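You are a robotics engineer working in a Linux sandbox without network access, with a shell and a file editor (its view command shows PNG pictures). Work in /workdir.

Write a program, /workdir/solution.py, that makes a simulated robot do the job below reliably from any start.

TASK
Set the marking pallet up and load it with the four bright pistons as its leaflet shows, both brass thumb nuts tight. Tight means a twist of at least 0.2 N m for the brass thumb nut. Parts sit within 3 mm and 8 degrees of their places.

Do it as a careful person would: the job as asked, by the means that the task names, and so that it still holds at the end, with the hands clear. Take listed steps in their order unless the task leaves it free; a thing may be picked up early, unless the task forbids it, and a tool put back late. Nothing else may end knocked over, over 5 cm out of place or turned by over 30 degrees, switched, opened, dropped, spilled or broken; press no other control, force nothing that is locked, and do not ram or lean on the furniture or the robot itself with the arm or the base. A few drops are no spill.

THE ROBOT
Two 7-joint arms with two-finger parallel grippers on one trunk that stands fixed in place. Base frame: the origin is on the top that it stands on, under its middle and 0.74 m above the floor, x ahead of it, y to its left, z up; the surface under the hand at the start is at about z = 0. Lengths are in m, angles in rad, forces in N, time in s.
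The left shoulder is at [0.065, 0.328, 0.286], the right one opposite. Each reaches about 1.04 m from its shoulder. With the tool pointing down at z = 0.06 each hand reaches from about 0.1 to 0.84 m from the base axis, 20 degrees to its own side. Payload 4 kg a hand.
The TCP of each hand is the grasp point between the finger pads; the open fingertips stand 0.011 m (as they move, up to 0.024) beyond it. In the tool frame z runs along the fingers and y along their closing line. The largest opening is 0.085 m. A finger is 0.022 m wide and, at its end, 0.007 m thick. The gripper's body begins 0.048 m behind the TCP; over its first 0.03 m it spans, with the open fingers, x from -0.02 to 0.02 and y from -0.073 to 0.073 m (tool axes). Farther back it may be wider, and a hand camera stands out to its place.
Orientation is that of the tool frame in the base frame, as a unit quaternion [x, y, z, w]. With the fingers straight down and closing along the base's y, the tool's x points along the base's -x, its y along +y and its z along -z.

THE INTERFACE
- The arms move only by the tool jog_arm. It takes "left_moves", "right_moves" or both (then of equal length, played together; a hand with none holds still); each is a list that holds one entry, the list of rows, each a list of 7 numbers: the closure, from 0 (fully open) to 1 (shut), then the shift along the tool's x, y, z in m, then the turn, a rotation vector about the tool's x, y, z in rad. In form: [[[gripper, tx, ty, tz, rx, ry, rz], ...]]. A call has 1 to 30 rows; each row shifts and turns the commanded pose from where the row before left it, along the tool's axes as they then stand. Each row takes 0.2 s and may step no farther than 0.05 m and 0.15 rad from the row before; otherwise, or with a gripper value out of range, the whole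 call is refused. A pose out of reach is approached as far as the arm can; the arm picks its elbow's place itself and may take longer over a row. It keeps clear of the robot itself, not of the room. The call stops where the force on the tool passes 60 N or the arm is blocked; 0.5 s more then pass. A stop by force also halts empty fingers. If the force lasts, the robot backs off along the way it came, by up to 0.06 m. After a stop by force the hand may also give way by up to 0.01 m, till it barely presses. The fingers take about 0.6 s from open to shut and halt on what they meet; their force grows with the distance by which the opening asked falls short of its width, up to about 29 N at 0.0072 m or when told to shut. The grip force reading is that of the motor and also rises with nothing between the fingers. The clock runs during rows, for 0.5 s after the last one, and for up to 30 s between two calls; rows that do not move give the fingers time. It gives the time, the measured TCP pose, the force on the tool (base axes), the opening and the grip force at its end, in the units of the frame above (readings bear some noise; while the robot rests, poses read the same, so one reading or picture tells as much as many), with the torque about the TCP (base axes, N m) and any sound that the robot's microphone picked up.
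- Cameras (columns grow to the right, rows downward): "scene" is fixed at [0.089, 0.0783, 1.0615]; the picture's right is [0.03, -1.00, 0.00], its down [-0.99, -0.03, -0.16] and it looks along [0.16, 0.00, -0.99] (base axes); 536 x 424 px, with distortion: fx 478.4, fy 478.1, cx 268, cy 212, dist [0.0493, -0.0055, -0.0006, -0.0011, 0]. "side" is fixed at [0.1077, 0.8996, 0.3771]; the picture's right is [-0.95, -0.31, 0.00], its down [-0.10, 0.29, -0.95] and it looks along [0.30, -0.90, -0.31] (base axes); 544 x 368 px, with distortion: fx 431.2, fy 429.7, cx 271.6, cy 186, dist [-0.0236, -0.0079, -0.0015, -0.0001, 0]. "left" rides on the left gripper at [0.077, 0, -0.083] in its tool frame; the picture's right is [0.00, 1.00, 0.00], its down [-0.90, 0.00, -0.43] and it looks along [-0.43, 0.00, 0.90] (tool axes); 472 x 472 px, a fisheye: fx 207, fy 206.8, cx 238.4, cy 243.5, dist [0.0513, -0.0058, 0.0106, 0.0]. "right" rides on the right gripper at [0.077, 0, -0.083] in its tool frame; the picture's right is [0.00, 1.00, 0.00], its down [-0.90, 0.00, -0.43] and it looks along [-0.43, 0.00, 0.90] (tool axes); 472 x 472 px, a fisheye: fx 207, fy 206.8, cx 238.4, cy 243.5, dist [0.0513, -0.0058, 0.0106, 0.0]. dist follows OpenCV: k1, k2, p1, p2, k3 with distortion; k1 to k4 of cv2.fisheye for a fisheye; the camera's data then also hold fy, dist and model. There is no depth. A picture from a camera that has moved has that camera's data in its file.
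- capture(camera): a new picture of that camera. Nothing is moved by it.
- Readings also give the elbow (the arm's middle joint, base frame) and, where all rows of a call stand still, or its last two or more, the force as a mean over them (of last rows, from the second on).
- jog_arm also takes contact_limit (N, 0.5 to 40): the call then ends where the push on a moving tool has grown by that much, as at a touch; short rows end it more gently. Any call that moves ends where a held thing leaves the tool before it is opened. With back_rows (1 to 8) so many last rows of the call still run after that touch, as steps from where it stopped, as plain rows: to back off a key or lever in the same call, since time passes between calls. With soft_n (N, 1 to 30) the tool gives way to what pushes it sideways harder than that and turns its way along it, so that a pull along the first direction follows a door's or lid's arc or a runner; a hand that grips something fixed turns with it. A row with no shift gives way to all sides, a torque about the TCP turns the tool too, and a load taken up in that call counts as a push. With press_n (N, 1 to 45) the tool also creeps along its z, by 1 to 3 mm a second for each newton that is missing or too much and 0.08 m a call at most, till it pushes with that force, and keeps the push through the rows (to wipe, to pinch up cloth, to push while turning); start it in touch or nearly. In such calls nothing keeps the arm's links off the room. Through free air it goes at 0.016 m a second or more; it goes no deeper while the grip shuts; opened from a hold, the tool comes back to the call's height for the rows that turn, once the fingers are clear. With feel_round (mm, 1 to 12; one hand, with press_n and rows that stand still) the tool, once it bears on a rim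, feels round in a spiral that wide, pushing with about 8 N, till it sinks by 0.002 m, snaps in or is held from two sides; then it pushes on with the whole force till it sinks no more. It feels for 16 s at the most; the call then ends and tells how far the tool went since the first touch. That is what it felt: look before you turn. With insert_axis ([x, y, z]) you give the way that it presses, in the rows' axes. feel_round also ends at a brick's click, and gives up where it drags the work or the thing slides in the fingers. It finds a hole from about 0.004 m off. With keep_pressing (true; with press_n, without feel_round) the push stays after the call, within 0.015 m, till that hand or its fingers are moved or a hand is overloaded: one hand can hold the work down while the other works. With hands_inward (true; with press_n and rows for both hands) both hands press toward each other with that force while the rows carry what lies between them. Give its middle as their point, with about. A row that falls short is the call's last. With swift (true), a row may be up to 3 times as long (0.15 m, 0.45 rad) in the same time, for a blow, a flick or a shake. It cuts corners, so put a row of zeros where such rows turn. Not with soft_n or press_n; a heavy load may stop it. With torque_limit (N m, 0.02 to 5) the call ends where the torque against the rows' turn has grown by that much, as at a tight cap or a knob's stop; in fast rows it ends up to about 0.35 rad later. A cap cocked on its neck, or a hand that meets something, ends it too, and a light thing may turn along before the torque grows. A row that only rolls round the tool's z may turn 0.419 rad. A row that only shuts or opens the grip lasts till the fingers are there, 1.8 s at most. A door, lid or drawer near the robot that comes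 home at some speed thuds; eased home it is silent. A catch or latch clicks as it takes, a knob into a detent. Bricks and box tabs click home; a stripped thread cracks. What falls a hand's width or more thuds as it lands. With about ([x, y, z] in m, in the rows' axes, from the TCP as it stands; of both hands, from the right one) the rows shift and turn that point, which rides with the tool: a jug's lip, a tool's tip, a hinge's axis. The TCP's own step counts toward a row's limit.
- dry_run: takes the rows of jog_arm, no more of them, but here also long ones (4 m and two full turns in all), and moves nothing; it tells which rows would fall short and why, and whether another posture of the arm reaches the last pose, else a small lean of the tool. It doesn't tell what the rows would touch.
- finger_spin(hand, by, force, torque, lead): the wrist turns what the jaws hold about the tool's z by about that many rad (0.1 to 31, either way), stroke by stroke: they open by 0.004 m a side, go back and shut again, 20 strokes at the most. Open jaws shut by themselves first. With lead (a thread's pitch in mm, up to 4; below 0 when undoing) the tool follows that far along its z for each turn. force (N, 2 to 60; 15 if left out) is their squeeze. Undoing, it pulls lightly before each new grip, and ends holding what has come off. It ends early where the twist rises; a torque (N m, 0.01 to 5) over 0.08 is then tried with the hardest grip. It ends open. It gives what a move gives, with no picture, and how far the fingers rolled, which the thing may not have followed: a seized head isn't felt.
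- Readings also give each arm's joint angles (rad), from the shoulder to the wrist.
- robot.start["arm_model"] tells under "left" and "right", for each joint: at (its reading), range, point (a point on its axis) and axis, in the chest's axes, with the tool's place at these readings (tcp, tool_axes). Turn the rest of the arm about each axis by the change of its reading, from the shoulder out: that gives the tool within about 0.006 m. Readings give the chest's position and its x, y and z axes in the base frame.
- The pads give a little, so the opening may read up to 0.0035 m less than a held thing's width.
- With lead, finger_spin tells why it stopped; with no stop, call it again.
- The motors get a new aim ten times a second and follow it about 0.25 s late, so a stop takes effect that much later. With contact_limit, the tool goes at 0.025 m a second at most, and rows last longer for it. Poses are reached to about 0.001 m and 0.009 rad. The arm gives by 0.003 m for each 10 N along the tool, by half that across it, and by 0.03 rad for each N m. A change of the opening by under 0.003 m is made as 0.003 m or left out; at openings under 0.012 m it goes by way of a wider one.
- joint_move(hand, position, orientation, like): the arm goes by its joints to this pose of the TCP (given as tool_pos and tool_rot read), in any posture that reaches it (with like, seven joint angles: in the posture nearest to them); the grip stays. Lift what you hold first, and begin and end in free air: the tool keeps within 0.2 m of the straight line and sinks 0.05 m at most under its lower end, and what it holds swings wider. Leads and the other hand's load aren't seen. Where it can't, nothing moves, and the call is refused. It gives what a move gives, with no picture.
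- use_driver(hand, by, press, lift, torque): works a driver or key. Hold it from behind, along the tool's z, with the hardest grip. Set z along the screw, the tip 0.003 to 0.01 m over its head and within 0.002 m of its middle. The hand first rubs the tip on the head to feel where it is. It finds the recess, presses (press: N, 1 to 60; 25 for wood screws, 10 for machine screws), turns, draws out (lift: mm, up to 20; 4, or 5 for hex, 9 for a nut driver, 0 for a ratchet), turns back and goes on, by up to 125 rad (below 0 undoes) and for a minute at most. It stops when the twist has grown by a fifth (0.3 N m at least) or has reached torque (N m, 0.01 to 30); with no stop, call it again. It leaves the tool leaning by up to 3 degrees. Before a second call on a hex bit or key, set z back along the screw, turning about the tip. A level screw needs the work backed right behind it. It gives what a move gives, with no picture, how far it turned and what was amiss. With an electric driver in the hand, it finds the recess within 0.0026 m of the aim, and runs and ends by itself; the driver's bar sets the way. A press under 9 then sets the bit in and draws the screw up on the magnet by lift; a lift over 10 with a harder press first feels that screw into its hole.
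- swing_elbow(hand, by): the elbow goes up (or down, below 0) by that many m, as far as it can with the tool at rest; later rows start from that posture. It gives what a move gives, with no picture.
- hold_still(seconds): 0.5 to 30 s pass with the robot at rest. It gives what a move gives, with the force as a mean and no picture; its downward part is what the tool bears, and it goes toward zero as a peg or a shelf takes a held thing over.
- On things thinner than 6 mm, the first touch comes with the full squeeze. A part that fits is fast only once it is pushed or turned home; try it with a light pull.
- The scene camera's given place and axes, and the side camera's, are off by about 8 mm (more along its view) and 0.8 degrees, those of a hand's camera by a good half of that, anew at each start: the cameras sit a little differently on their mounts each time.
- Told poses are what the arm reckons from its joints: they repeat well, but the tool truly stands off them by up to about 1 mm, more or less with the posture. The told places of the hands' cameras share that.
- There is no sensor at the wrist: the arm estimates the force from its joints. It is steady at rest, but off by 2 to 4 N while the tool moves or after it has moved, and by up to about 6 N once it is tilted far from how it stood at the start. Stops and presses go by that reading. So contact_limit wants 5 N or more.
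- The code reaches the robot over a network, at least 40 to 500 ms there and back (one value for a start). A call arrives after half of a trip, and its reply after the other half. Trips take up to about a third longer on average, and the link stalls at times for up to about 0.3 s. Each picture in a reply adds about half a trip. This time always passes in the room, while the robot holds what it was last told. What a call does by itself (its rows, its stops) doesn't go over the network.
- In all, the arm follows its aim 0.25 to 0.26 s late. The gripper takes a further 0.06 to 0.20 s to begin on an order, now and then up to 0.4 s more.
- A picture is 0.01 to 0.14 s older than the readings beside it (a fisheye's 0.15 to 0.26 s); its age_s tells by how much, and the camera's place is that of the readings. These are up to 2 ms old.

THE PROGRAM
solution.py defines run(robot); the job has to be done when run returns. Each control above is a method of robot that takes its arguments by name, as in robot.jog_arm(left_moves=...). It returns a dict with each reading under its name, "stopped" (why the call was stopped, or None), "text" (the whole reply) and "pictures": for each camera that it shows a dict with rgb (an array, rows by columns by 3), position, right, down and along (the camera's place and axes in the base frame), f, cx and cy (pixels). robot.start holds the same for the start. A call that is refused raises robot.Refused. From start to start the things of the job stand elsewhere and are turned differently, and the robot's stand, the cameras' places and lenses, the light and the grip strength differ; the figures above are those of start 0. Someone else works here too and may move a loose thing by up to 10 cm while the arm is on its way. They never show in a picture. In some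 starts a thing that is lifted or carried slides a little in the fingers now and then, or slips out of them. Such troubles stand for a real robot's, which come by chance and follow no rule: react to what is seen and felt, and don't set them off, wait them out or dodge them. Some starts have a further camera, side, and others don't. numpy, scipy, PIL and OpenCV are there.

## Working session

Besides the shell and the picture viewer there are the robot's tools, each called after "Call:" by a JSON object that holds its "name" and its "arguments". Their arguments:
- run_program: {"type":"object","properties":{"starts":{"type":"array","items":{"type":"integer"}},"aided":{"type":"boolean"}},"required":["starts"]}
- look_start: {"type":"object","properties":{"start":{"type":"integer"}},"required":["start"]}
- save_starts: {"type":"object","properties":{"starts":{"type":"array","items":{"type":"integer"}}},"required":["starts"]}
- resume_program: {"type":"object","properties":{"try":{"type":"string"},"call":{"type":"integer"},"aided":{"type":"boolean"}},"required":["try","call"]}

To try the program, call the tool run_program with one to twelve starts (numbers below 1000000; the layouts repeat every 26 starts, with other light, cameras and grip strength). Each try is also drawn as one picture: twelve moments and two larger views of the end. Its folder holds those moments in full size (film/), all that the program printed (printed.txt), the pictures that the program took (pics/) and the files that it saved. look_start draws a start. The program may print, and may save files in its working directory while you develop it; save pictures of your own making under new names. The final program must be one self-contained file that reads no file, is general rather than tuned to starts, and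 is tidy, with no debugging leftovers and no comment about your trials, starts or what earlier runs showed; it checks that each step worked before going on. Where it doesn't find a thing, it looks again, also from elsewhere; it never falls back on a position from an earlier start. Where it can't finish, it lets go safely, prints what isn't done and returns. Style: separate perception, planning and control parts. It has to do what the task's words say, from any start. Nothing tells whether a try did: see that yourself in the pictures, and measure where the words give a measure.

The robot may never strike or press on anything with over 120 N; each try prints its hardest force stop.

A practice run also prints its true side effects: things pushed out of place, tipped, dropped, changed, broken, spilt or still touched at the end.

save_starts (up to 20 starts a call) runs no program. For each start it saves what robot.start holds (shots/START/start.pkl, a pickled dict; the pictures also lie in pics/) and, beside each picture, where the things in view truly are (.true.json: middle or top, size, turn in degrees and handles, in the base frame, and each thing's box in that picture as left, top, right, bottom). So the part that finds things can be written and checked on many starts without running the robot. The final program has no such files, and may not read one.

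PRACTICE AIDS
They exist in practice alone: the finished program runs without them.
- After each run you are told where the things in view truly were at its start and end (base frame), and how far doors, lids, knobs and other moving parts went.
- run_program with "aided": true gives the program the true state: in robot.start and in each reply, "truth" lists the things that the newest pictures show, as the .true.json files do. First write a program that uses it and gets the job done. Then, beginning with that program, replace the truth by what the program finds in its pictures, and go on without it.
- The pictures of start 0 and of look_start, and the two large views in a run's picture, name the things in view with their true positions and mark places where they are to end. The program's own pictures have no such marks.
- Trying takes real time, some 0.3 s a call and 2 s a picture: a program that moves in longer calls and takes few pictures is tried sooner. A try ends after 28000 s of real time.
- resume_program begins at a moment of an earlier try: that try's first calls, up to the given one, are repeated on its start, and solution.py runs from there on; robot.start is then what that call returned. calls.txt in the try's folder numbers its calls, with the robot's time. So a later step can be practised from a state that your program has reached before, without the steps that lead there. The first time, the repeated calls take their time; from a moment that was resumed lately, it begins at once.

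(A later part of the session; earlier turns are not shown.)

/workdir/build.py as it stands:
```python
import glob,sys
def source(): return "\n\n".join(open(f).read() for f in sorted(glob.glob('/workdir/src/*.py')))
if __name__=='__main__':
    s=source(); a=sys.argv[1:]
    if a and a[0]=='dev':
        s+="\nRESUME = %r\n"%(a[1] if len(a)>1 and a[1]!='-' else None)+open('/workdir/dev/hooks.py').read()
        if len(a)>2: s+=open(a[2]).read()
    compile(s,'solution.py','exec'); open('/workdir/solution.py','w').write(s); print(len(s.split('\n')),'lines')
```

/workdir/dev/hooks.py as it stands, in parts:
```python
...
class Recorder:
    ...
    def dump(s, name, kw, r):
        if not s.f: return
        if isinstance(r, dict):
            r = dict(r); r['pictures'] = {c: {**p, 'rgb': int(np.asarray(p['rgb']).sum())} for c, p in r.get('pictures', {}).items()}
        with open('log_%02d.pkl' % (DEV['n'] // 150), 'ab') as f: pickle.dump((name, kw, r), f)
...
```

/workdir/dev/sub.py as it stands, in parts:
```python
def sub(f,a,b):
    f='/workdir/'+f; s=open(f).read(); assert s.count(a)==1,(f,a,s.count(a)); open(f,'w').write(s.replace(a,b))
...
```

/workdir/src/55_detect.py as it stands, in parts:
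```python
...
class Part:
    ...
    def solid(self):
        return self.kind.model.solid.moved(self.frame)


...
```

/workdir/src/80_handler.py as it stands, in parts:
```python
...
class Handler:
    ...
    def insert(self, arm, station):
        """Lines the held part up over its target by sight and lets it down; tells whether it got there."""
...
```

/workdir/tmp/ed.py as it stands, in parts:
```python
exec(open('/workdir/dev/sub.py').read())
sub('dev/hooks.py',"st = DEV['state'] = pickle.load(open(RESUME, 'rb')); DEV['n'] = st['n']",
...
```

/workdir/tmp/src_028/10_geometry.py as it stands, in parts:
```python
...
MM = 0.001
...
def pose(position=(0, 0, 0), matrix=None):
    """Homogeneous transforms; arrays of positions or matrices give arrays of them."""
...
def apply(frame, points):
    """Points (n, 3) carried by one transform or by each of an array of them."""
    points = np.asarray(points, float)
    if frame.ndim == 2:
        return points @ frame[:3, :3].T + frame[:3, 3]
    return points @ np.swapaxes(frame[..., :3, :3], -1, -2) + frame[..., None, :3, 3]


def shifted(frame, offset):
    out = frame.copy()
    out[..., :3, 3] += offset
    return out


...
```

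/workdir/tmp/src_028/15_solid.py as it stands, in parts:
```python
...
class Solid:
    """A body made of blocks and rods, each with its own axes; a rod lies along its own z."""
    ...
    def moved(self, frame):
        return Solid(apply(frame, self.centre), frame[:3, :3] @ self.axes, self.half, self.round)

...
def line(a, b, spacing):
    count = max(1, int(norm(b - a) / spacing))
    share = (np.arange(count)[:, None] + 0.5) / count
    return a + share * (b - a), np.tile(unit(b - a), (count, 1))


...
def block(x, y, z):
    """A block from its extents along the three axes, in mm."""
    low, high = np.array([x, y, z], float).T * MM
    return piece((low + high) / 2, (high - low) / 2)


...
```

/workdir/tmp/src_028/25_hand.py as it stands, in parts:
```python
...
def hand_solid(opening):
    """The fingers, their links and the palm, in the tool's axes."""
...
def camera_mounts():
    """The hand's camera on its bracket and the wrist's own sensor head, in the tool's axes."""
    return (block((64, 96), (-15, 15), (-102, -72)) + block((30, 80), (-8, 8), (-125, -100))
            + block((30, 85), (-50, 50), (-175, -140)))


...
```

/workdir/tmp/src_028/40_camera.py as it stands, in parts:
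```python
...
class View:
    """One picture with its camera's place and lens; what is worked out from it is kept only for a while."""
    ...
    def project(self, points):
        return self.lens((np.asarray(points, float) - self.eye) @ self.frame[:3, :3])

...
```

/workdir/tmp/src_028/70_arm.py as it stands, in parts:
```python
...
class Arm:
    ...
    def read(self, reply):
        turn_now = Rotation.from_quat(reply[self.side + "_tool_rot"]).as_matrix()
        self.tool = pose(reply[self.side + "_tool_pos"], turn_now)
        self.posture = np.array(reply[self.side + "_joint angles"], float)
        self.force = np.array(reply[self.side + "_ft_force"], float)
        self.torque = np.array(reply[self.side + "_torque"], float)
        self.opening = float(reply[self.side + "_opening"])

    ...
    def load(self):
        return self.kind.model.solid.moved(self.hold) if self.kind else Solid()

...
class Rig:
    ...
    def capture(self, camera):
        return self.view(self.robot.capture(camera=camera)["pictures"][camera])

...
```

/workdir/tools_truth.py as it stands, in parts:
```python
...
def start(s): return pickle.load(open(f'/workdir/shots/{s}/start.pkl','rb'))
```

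View /workdir/tmp/p.png

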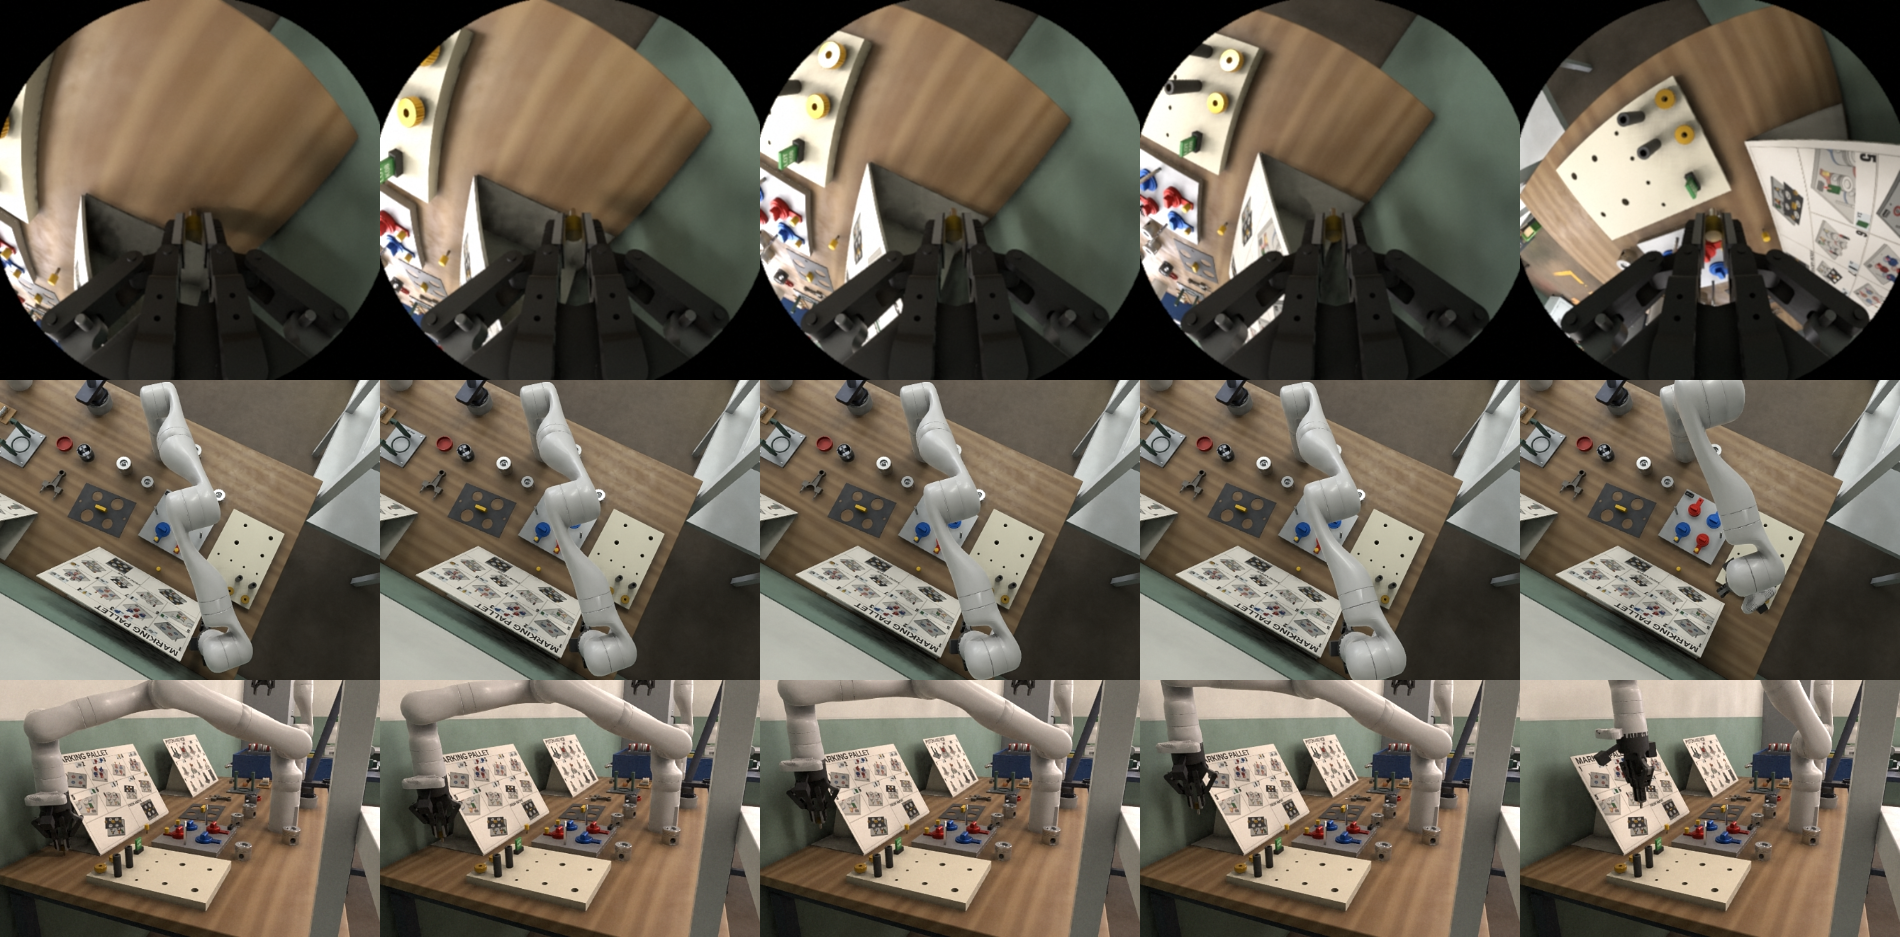

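```bash
cd /workdir && cat > tmp/c.py <<'EOF'
import cv2,glob,numpy as np
ims=[]
for f,b in (('211_side',(0,90,190,280)),('223_side',(0,40,190,230)),('227_side',(70,20,260,210)),('210_scene',(220,280,364,424)),('222_scene',(220,280,364,424)),('226_scene',(220,240,404,424))):
    im=cv2.imread('runs/032_start73/pics/%s.png'%f)[b[1]:b[3],b[0]:b[2]]
    ims.append((255*(cv2.resize(im,(570,570),interpolation=cv2.INTER_CUBIC)/255.)**.6).astype(np.uint8))
cv2.imwrite('tmp/p.png',np.vstack([np.hstack(ims[:3]),np.hstack(ims[3:])]))
EOF
python3 tmp/c.py
```

```text
(no output)
```

View /workdir/tmp/p.png

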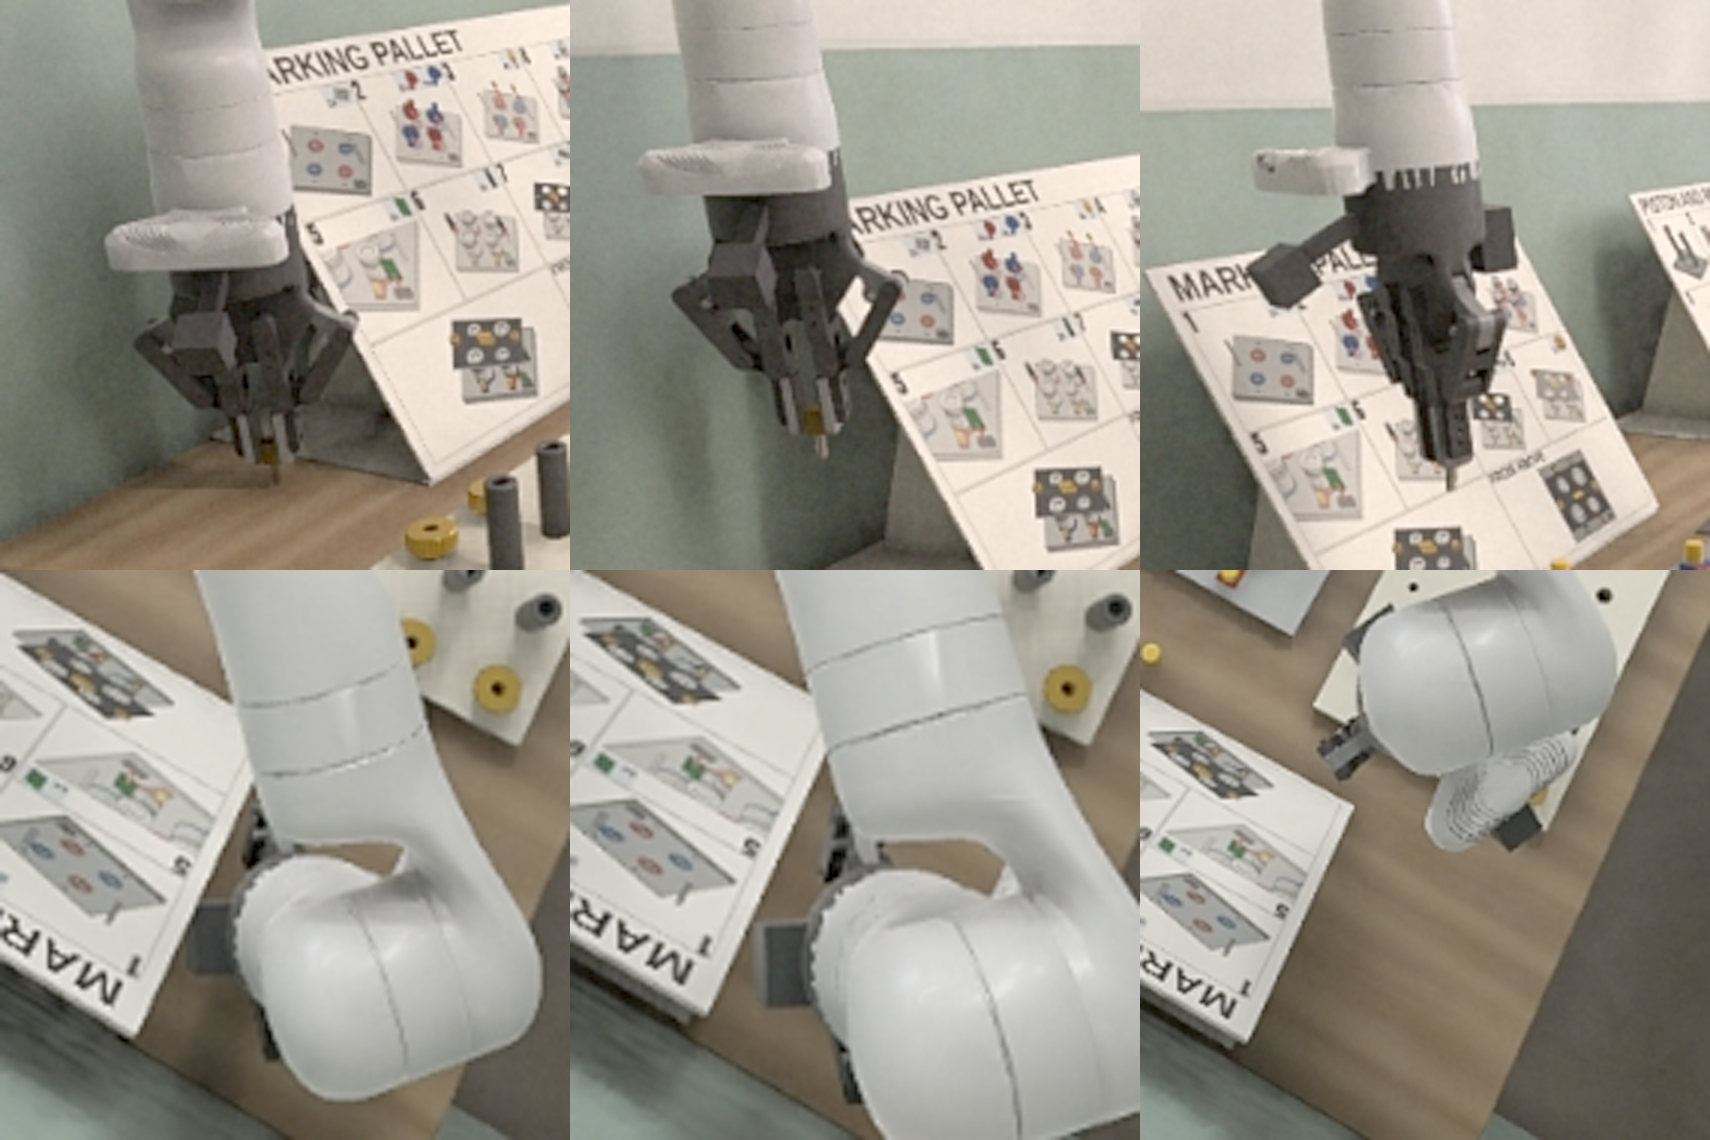

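```bash
cd /workdir && sed -n 1,70p src/40_camera.py; cat runs/032_start73/pics/227_side.json; grep -n "camera_mounts" src/*.py
```

```text
# ======================================================================================
# Perception: cameras and colours
# ======================================================================================


BRIGHT = ("red", "blue", "yellow", "green")
LAYERS = BRIGHT + ("grey", "silver", "shade", "slate", "dark", "wood", "paper")
EDGE_NOISE, KEPT = 0.5, 10


def ramp(value, low, high):
    return np.clip((value - low) / (high - low), 0, 1)


@functools.lru_cache(maxsize=None)
def image_circle(shape, centre):
    rows, columns = np.indices(shape)
    return (np.hypot(columns - centre[0], rows - centre[1]) <= min(shape) / 2 + 3).astype(np.float32)


class View:
    """One picture with its camera's place and lens; what is worked out from it is kept only for a while."""

    def __init__(self, picture, blockers):
        self.blockers, self.trust = blockers, 0.2
        self.bytes = np.array(picture["rgb"], np.uint8)
        left, _, right = np.linalg.svd(
            np.array([picture["right"], picture["down"], picture["along"]], float).T)
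        self.told = pose(picture["position"], left @ right)
        self.frame = self.told
        self.focal = np.array([picture["f"], picture.get("fy", picture["f"])], float)
        self.centre = np.array([picture["cx"], picture["cy"]], float)
        self.dist = np.zeros(5)
        self.dist[:len(picture.get("dist", []))] = picture.get("dist", [])
        self.fisheye = picture.get("model") == "fisheye"
        shape = self.bytes.shape[:2]
        self.valid = image_circle(shape, tuple(self.centre)) if self.fisheye else np.ones(shape, np.float32)

    @property
    def eye(self):
        return self.frame[:3, 3]

    def lens(self, local):
        """Pixels of points that are given in the camera's axes."""
        x, y, z = np.moveaxis(local, -1, 0)
        k = self.dist
        if self.fisheye:
            radius = np.hypot(x, y) + 1e-12
            angle = np.arctan2(radius, z)
            t = angle * angle
            scale = angle * (1 + t * (k[0] + t * (k[1] + t * (k[2] + t * k[3])))) / radius
            a, b = x * scale, y * scale
        else:
            z = np.maximum(z, 1e-3)
            x, y = np.clip(x / z, -1.5, 1.5), np.clip(y / z, -1.5, 1.5)
            t = x * x + y * y
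            scale = 1 + t * (k[0] + t * (k[1] + t * k[4]))
            a = x * scale + 2 * k[2] * x * y + k[3] * (t + 2 * x * x)
            b = y * scale + k[2] * (t + 2 * y * y) + 2 * k[3] * x * y
        return np.stack([a, b], axis=-1) * self.focal + self.centre

    def project(self, points):
        return self.lens((np.asarray(points, float) - self.eye) @ self.frame[:3, :3])

    def rays(self, pixels):
        seen = (np.asarray(pixels, float) - self.centre) / self.focal
        guess = seen.copy()
        for _ in range(12):
            if self.fisheye:
                angle = norm(guess)[..., None]
{"position": [-0.0022, 1.3436, 0.3675], "right": [-0.9311, -0.3647, 0.0], "down": [-0.1052, 0.2686, -0.9575], "along": [0.3492, -0.8915, -0.2885], "f": 439.3, "cx": 271.6, "cy": 186.0, "fy": 437.8, "dist": [-0.0236, -0.0079, -0.0015, -0.0001, 0], "model": "radial", "age_s": 0.046}src/25_hand.py:30:def camera_mounts():
src/60_space.py:19:    body = np.vstack([hand.balls(grain), camera_mounts().balls(0.014), corners])
src/70_arm.py:32:            return arm_solid(self.chain, self.posture) + (hand_solid(self.opening) + camera_mounts()).moved(self.tool)
src/70_arm.py:33:        hand = hand_solid(FULL_OPENING) + camera_mounts()
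```

```bash
cd /workdir && cat > solution.py <<'EOF'
import numpy as np, pickle
from scipy.spatial.transform import Rotation
def run(robot):
    row = [1.0, -0.0018556413461341958, 0.0, -0.01320357424988762, 0.0, 0.0, 0.0]
    r = robot.jog_arm(left_moves=[[[1.0,0,0,-0.012,0,0,0]]*10])
    r = robot.joint_move(hand="left", position=[0.4350197565857668, 0.7141555079075437, 0.18535972901437114], like=[-0.8263758398896386, 0.6850417163114411, -0.023988091889807002, 1.2697144031028627, -0.008922327165283517, 1.2536543580250161, -0.30961619352524195], orientation=[0.8467322912369483, 0.5308428005549503, -0.029411029538273476, 0.019630064113595583])
    out=[]
    p=np.array([0.2,0.95,0.2]); d=p-[-0.0022,1.3436,0.3675]; base=np.arctan2(d[1],d[0])
    for k in (90,45,0,-45,-90,135,180):
        a=base+np.radians(k); x=np.array([np.cos(a),np.sin(a),0]); z=np.array([0,0,-1.]); R=np.array([x,np.cross(z,x),z]).T
        try:
            r=robot.joint_move(hand="left",position=p.tolist(),orientation=Rotation.from_matrix(R).as_quat().tolist(),like=r["left_joint angles"])
        except robot.Refused as e:
            print(k,e); continue
        r=robot.jog_arm(left_moves=[[[1.0,0,0,0,0,0,0]]])
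        out.append((k,{n:v for n,v in r.items()},robot.capture(camera="side")["pictures"]["side"]))
    pickle.dump(out,open("hand.pkl","wb"))
EOF
```

```text
(no output)
```

Call:
{"name": "resume_program", "arguments": {"try": "031_start73", "call": 177}}

```text
start 73: the program ran to its end; ended at 480 s after 21 calls; force stops 0; side effects: pal pin0 is still touched; picture: runs/033_start73/film.png
truly, at the start (base frame, m): marking pallet middle [0.3, 0.516, 0.045], turned -92.0 degrees; blue spigot middle [0.131, 0.834, 0.019], turned -127.0 degrees; index pin middle [0.599, 0.759, 0.016], turned 15.0 degrees; wide bright piston middle [0.026, 0.436, 0.023], turned -161.0 degrees; red spigot middle [0.191, 0.709, 0.031], turned 0.0 degrees; index pin middle [0.467, 0.53, 0.016], turned -30.0 degrees; narrow bright piston middle [0.213, 0.343, 0.02], turned -159.0 degrees; red spigot middle [0.261, 0.806, 0.031], turned 0.0 degrees; index pin middle [0.433, 0.458, 0.016], turned -130.0 degrees; narrow bright piston middle [0.139, 0.592, 0.02], turned 180.0 degrees; blue spigot middle [0.261, 0.711, 0.027], turned 0.0 degrees; index pin middle [0.585, 0.795, 0.016], turned -19.0 degrees; wide bright piston middle [0.192, 0.233, 0.023], turned 66.0 degrees; spacer sleeve middle [0.375, 0.829, 0.046], turned -90.0 degrees; spacer sleeve middle [0.374, 0.781, 0.046], turned -90.0 degrees; mask plate middle [0.373, 0.242, 0.013], turned -85.0 degrees
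truly, at the end (base frame, m): marking pallet middle [0.3, 0.516, 0.045], turned -92.0 degrees; blue spigot middle [0.351, 0.475, 0.025], turned 89.0 degrees; index pin middle [0.201, 0.948, 0.173], turned 13.0 degrees; wide bright piston middle [0.026, 0.436, 0.023], turned -161.0 degrees; red spigot middle [0.356, 0.555, 0.029], turned 89.0 degrees; index pin middle [0.467, 0.53, 0.016], turned -30.0 degrees; narrow bright piston middle [0.213, 0.343, 0.02], turned -159.0 degrees; red spigot middle [0.244, 0.478, 0.029], turned -92.0 degrees; index pin middle [0.381, 0.474, 0.024], turned -116.0 degrees; narrow bright piston middle [0.139, 0.592, 0.02], turned 180.0 degrees; blue spigot middle [0.249, 0.557, 0.025], turned -91.0 degrees; index pin middle [0.384, 0.554, 0.024], turned -171.0 degrees; wide bright piston middle [0.192, 0.233, 0.023], turned 66.0 degrees; spacer sleeve middle [0.375, 0.829, 0.046], turned -90.0 degrees; spacer sleeve middle [0.374, 0.781, 0.046], turned -90.0 degrees; mask plate middle [0.373, 0.242, 0.013], turned -85.0 degrees
-90 it found no way there; nothing moved
```

```bash
cd /workdir && python3 build.py dev; cat > tmp/hand.py <<'EOF'
import sys,pickle; sys.path.insert(0,'/workdir'); import build
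exec(build.source())
D=pickle.load(open('runs/033_start73/hand.pkl','rb'))
S=2.2; ims=[]
off=np.array([float(v) for v in sys.argv[1:4]] or [0,0,0])*MM
def wire(im,v,solid,box,col):
    for c,a,h in zip(solid.centre,solid.axes,solid.half):
        C=np.array([(i,j,k) for i in(-1,1) for j in(-1,1) for k in(-1,1)])*h@a.T+c
        P=(v.project(C)-box[:2]+.5)*S-.5
        for i in range(8):
            for b in (1,2,4):
                if not i&b: cv2.line(im,tuple((P[i]*16).astype(int).tolist()),tuple((P[i|b]*16).astype(int).tolist()),col,1,cv2.LINE_AA,4)
for k,r,p in D:
    v=View(p,Solid()); v.frame=shifted(v.frame,off)
    T=pose(r['left_tool_pos'],Rotation.from_quat(r['left_tool_rot']).as_matrix())
    c=v.project(apply(T,-.11*Z)).astype(int); box=np.array([c[0]-130,max(0,c[1]-150),c[0]+130,max(0,c[1]-150)+310])
    im=v.bytes[box[1]:box[3],box[0]:box[2],::-1]; im=(255*(cv2.resize(im,None,fx=S,fy=S,interpolation=cv2.INTER_CUBIC)/255.)**.6).astype(np.uint8)
    wire(im,v,camera_mounts().moved(T),box,(0,0,255)); wire(im,v,hand_solid(r['left_opening'])[[0,-3,-2,-1]].moved(T),box,(0,255,0))
    cv2.putText(im,str(k),(5,20),0,.7,(0,0,255),2); ims.append(im)
cv2.imwrite('tmp/p.png',np.vstack([np.hstack(ims[:3]),np.hstack(ims[3:])]))
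EOF
python3 tmp/hand.py
```

```text
3018 lines
```

View /workdir/tmp/p.png

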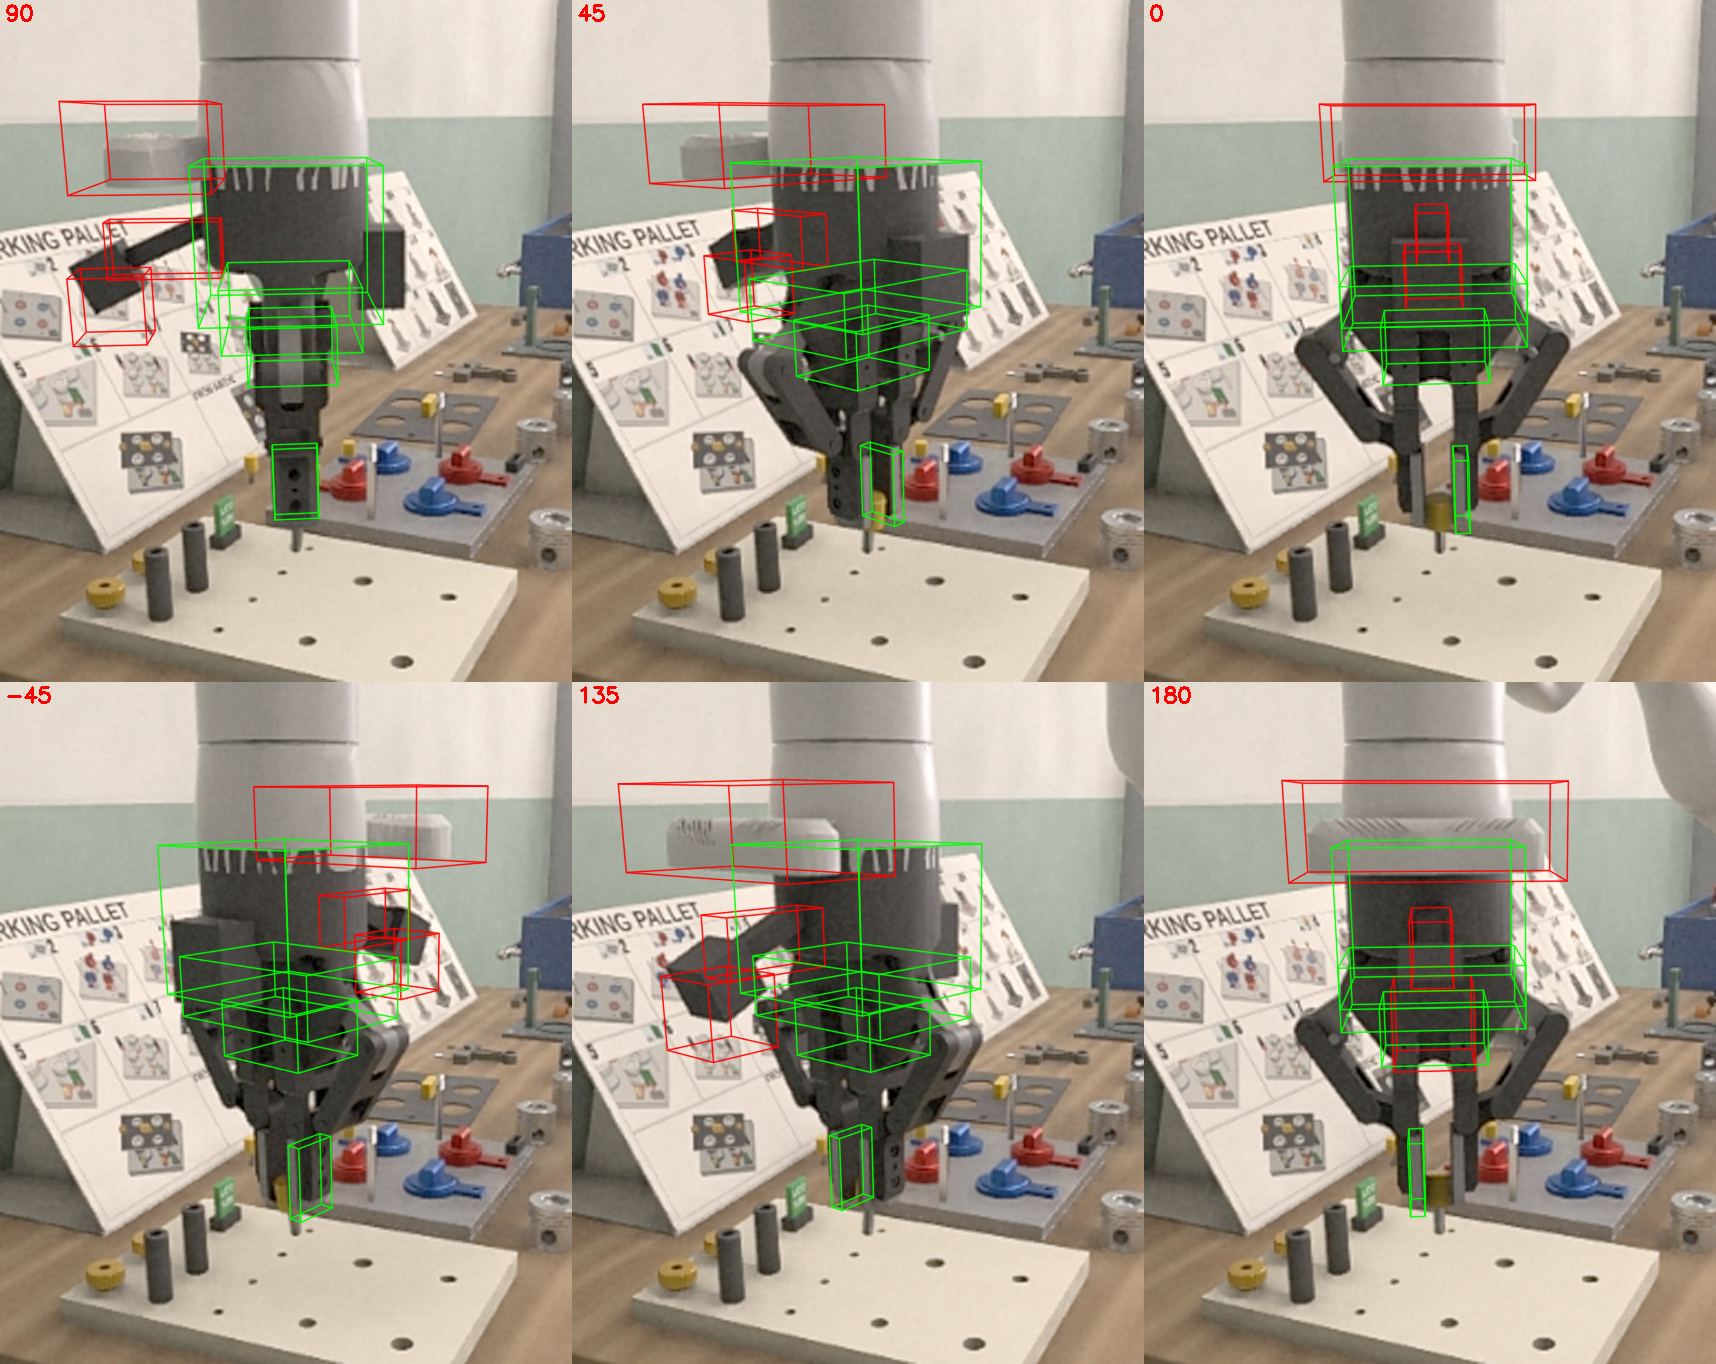

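```bash
cd /workdir && cat > tmp/e.py <<'EOF'
exec(open('dev/sub.py').read())
sub('src/25_hand.py','''def camera_mounts():
    """The hand's camera on its bracket and the wrist's own sensor head, in the tool's axes."""
    return (block((64, 96), (-15, 15), (-102, -72)) + block((30, 80), (-8, 8), (-125, -100))
            + block((30, 85), (-50, 50), (-175, -140)))''','''def fittings():
    """The hand's camera on its bracket, the wrist's sensor head and the box on the hand's back, in the tool's axes."""
    return (block((64, 99), (-15, 15), (-115, -77)) + block((30, 80), (-8, 8), (-127, -100))
            + block((30, 82), (-48, 48), (-168, -138)) + block((-56, -30), (-17, 17), (-122, -81)))''')
EOF
python3 tmp/e.py; sed -i 's/camera_mounts/fittings/g' src/*.py tmp/hand.py dev/*.py; cat src/15_solid.py | sed -n 1,160p | grep -n "def balls" -A22
cat > tmp/hand2.py <<'EOF'
import sys,pickle,glob; sys.path.insert(0,'/workdir'); import build
exec(build.source())
exec(open('tmp/hand.py').read().split('S=2.2; ims=[]')[1].split('for k,r,p in D')[0]); S=3; ims=[]
for n in range(26):
    st=pickle.load(open('shots/%d/start.pkl'%n,'rb'))
    if 'side' not in st['pictures']: continue
    v=View(st['pictures']['side'],Solid())
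    for s in ('left','right'):
        T=pose(st[s+'_tool_pos'],Rotation.from_quat(st[s+'_tool_rot']).as_matrix())
        c=v.project(apply(T,-.1*Z)).astype(int); box=np.array([c[0]-50,c[1]-30,c[0]+50,c[1]+40])
        if box.min()<0 or box[2]>544 or box[3]>368: continue
        im=v.bytes[box[1]:box[3],box[0]:box[2],::-1]; im=(255*(cv2.resize(im,None,fx=S,fy=S,interpolation=cv2.INTER_CUBIC)/255.)**.6).astype(np.uint8)
        wire(im,v,fittings()[[3]].moved(T),box,(0,0,255)); cv2.putText(im,'%d %s'%(n,s),(5,20),0,.6,(0,0,255),2); ims.append(im)
ims=ims[:24]
while len(ims)%6: ims.append(0*ims[0])
cv2.imwrite('tmp/p.png',np.vstack([np.hstack(ims[i:i+6]) for i in range(0,len(ims),6)]))
EOF
python3 tmp/hand2.py
```

```text
77:    def balls(self, grain):
78-        """Balls (x, y, z, radius) that fill the pieces; none is smaller than the grain."""
79-        out = [np.zeros((0, 4))]
80-        for centre, axes, half, is_round in zip(*vars(self).values()):
81-            radius = max(half.min(), grain)
82-            reach = np.maximum(half - np.minimum(radius, np.maximum(half.min(), 0.6 * grain)), 0)
83-            steps = [np.linspace(-r, r, 1 + math.ceil(1.4 * r / radius)) for r in reach]
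84-            points = np.stack(np.meshgrid(*steps), axis=-1).reshape(-1, 3)
85-            if is_round:
86-                points[:, :2] *= np.minimum(1, reach[0] / (norm(points[:, :2]) + 1e-9))[:, None]
87-            out.append(np.column_stack([points @ axes.T + centre, np.full(len(points), radius)]))
88-        return np.concatenate(out)
89-
90-    def creases(self, spacing):
91-        """Points along all sharp edges, and the edges' directions there."""
92-        points, tangents = [np.zeros((0, 3))], [np.zeros((0, 3))]
93-        for centre, axes, half, is_round in zip(*vars(self).values()):
94-            if is_round:
95-                edges = [circle(half[0], end * half[2] * Z, Z, spacing) for end in (-1, 1)]
96-            else:
97-                edges = [line(np.roll([-1, a, b], i) * half, np.roll([1, a, b], i) * half, spacing)
98-                         for i in range(3) for a in (-1, 1) for b in (-1, 1)]
99-            points += [p @ axes.T + centre for p, _ in edges]
```

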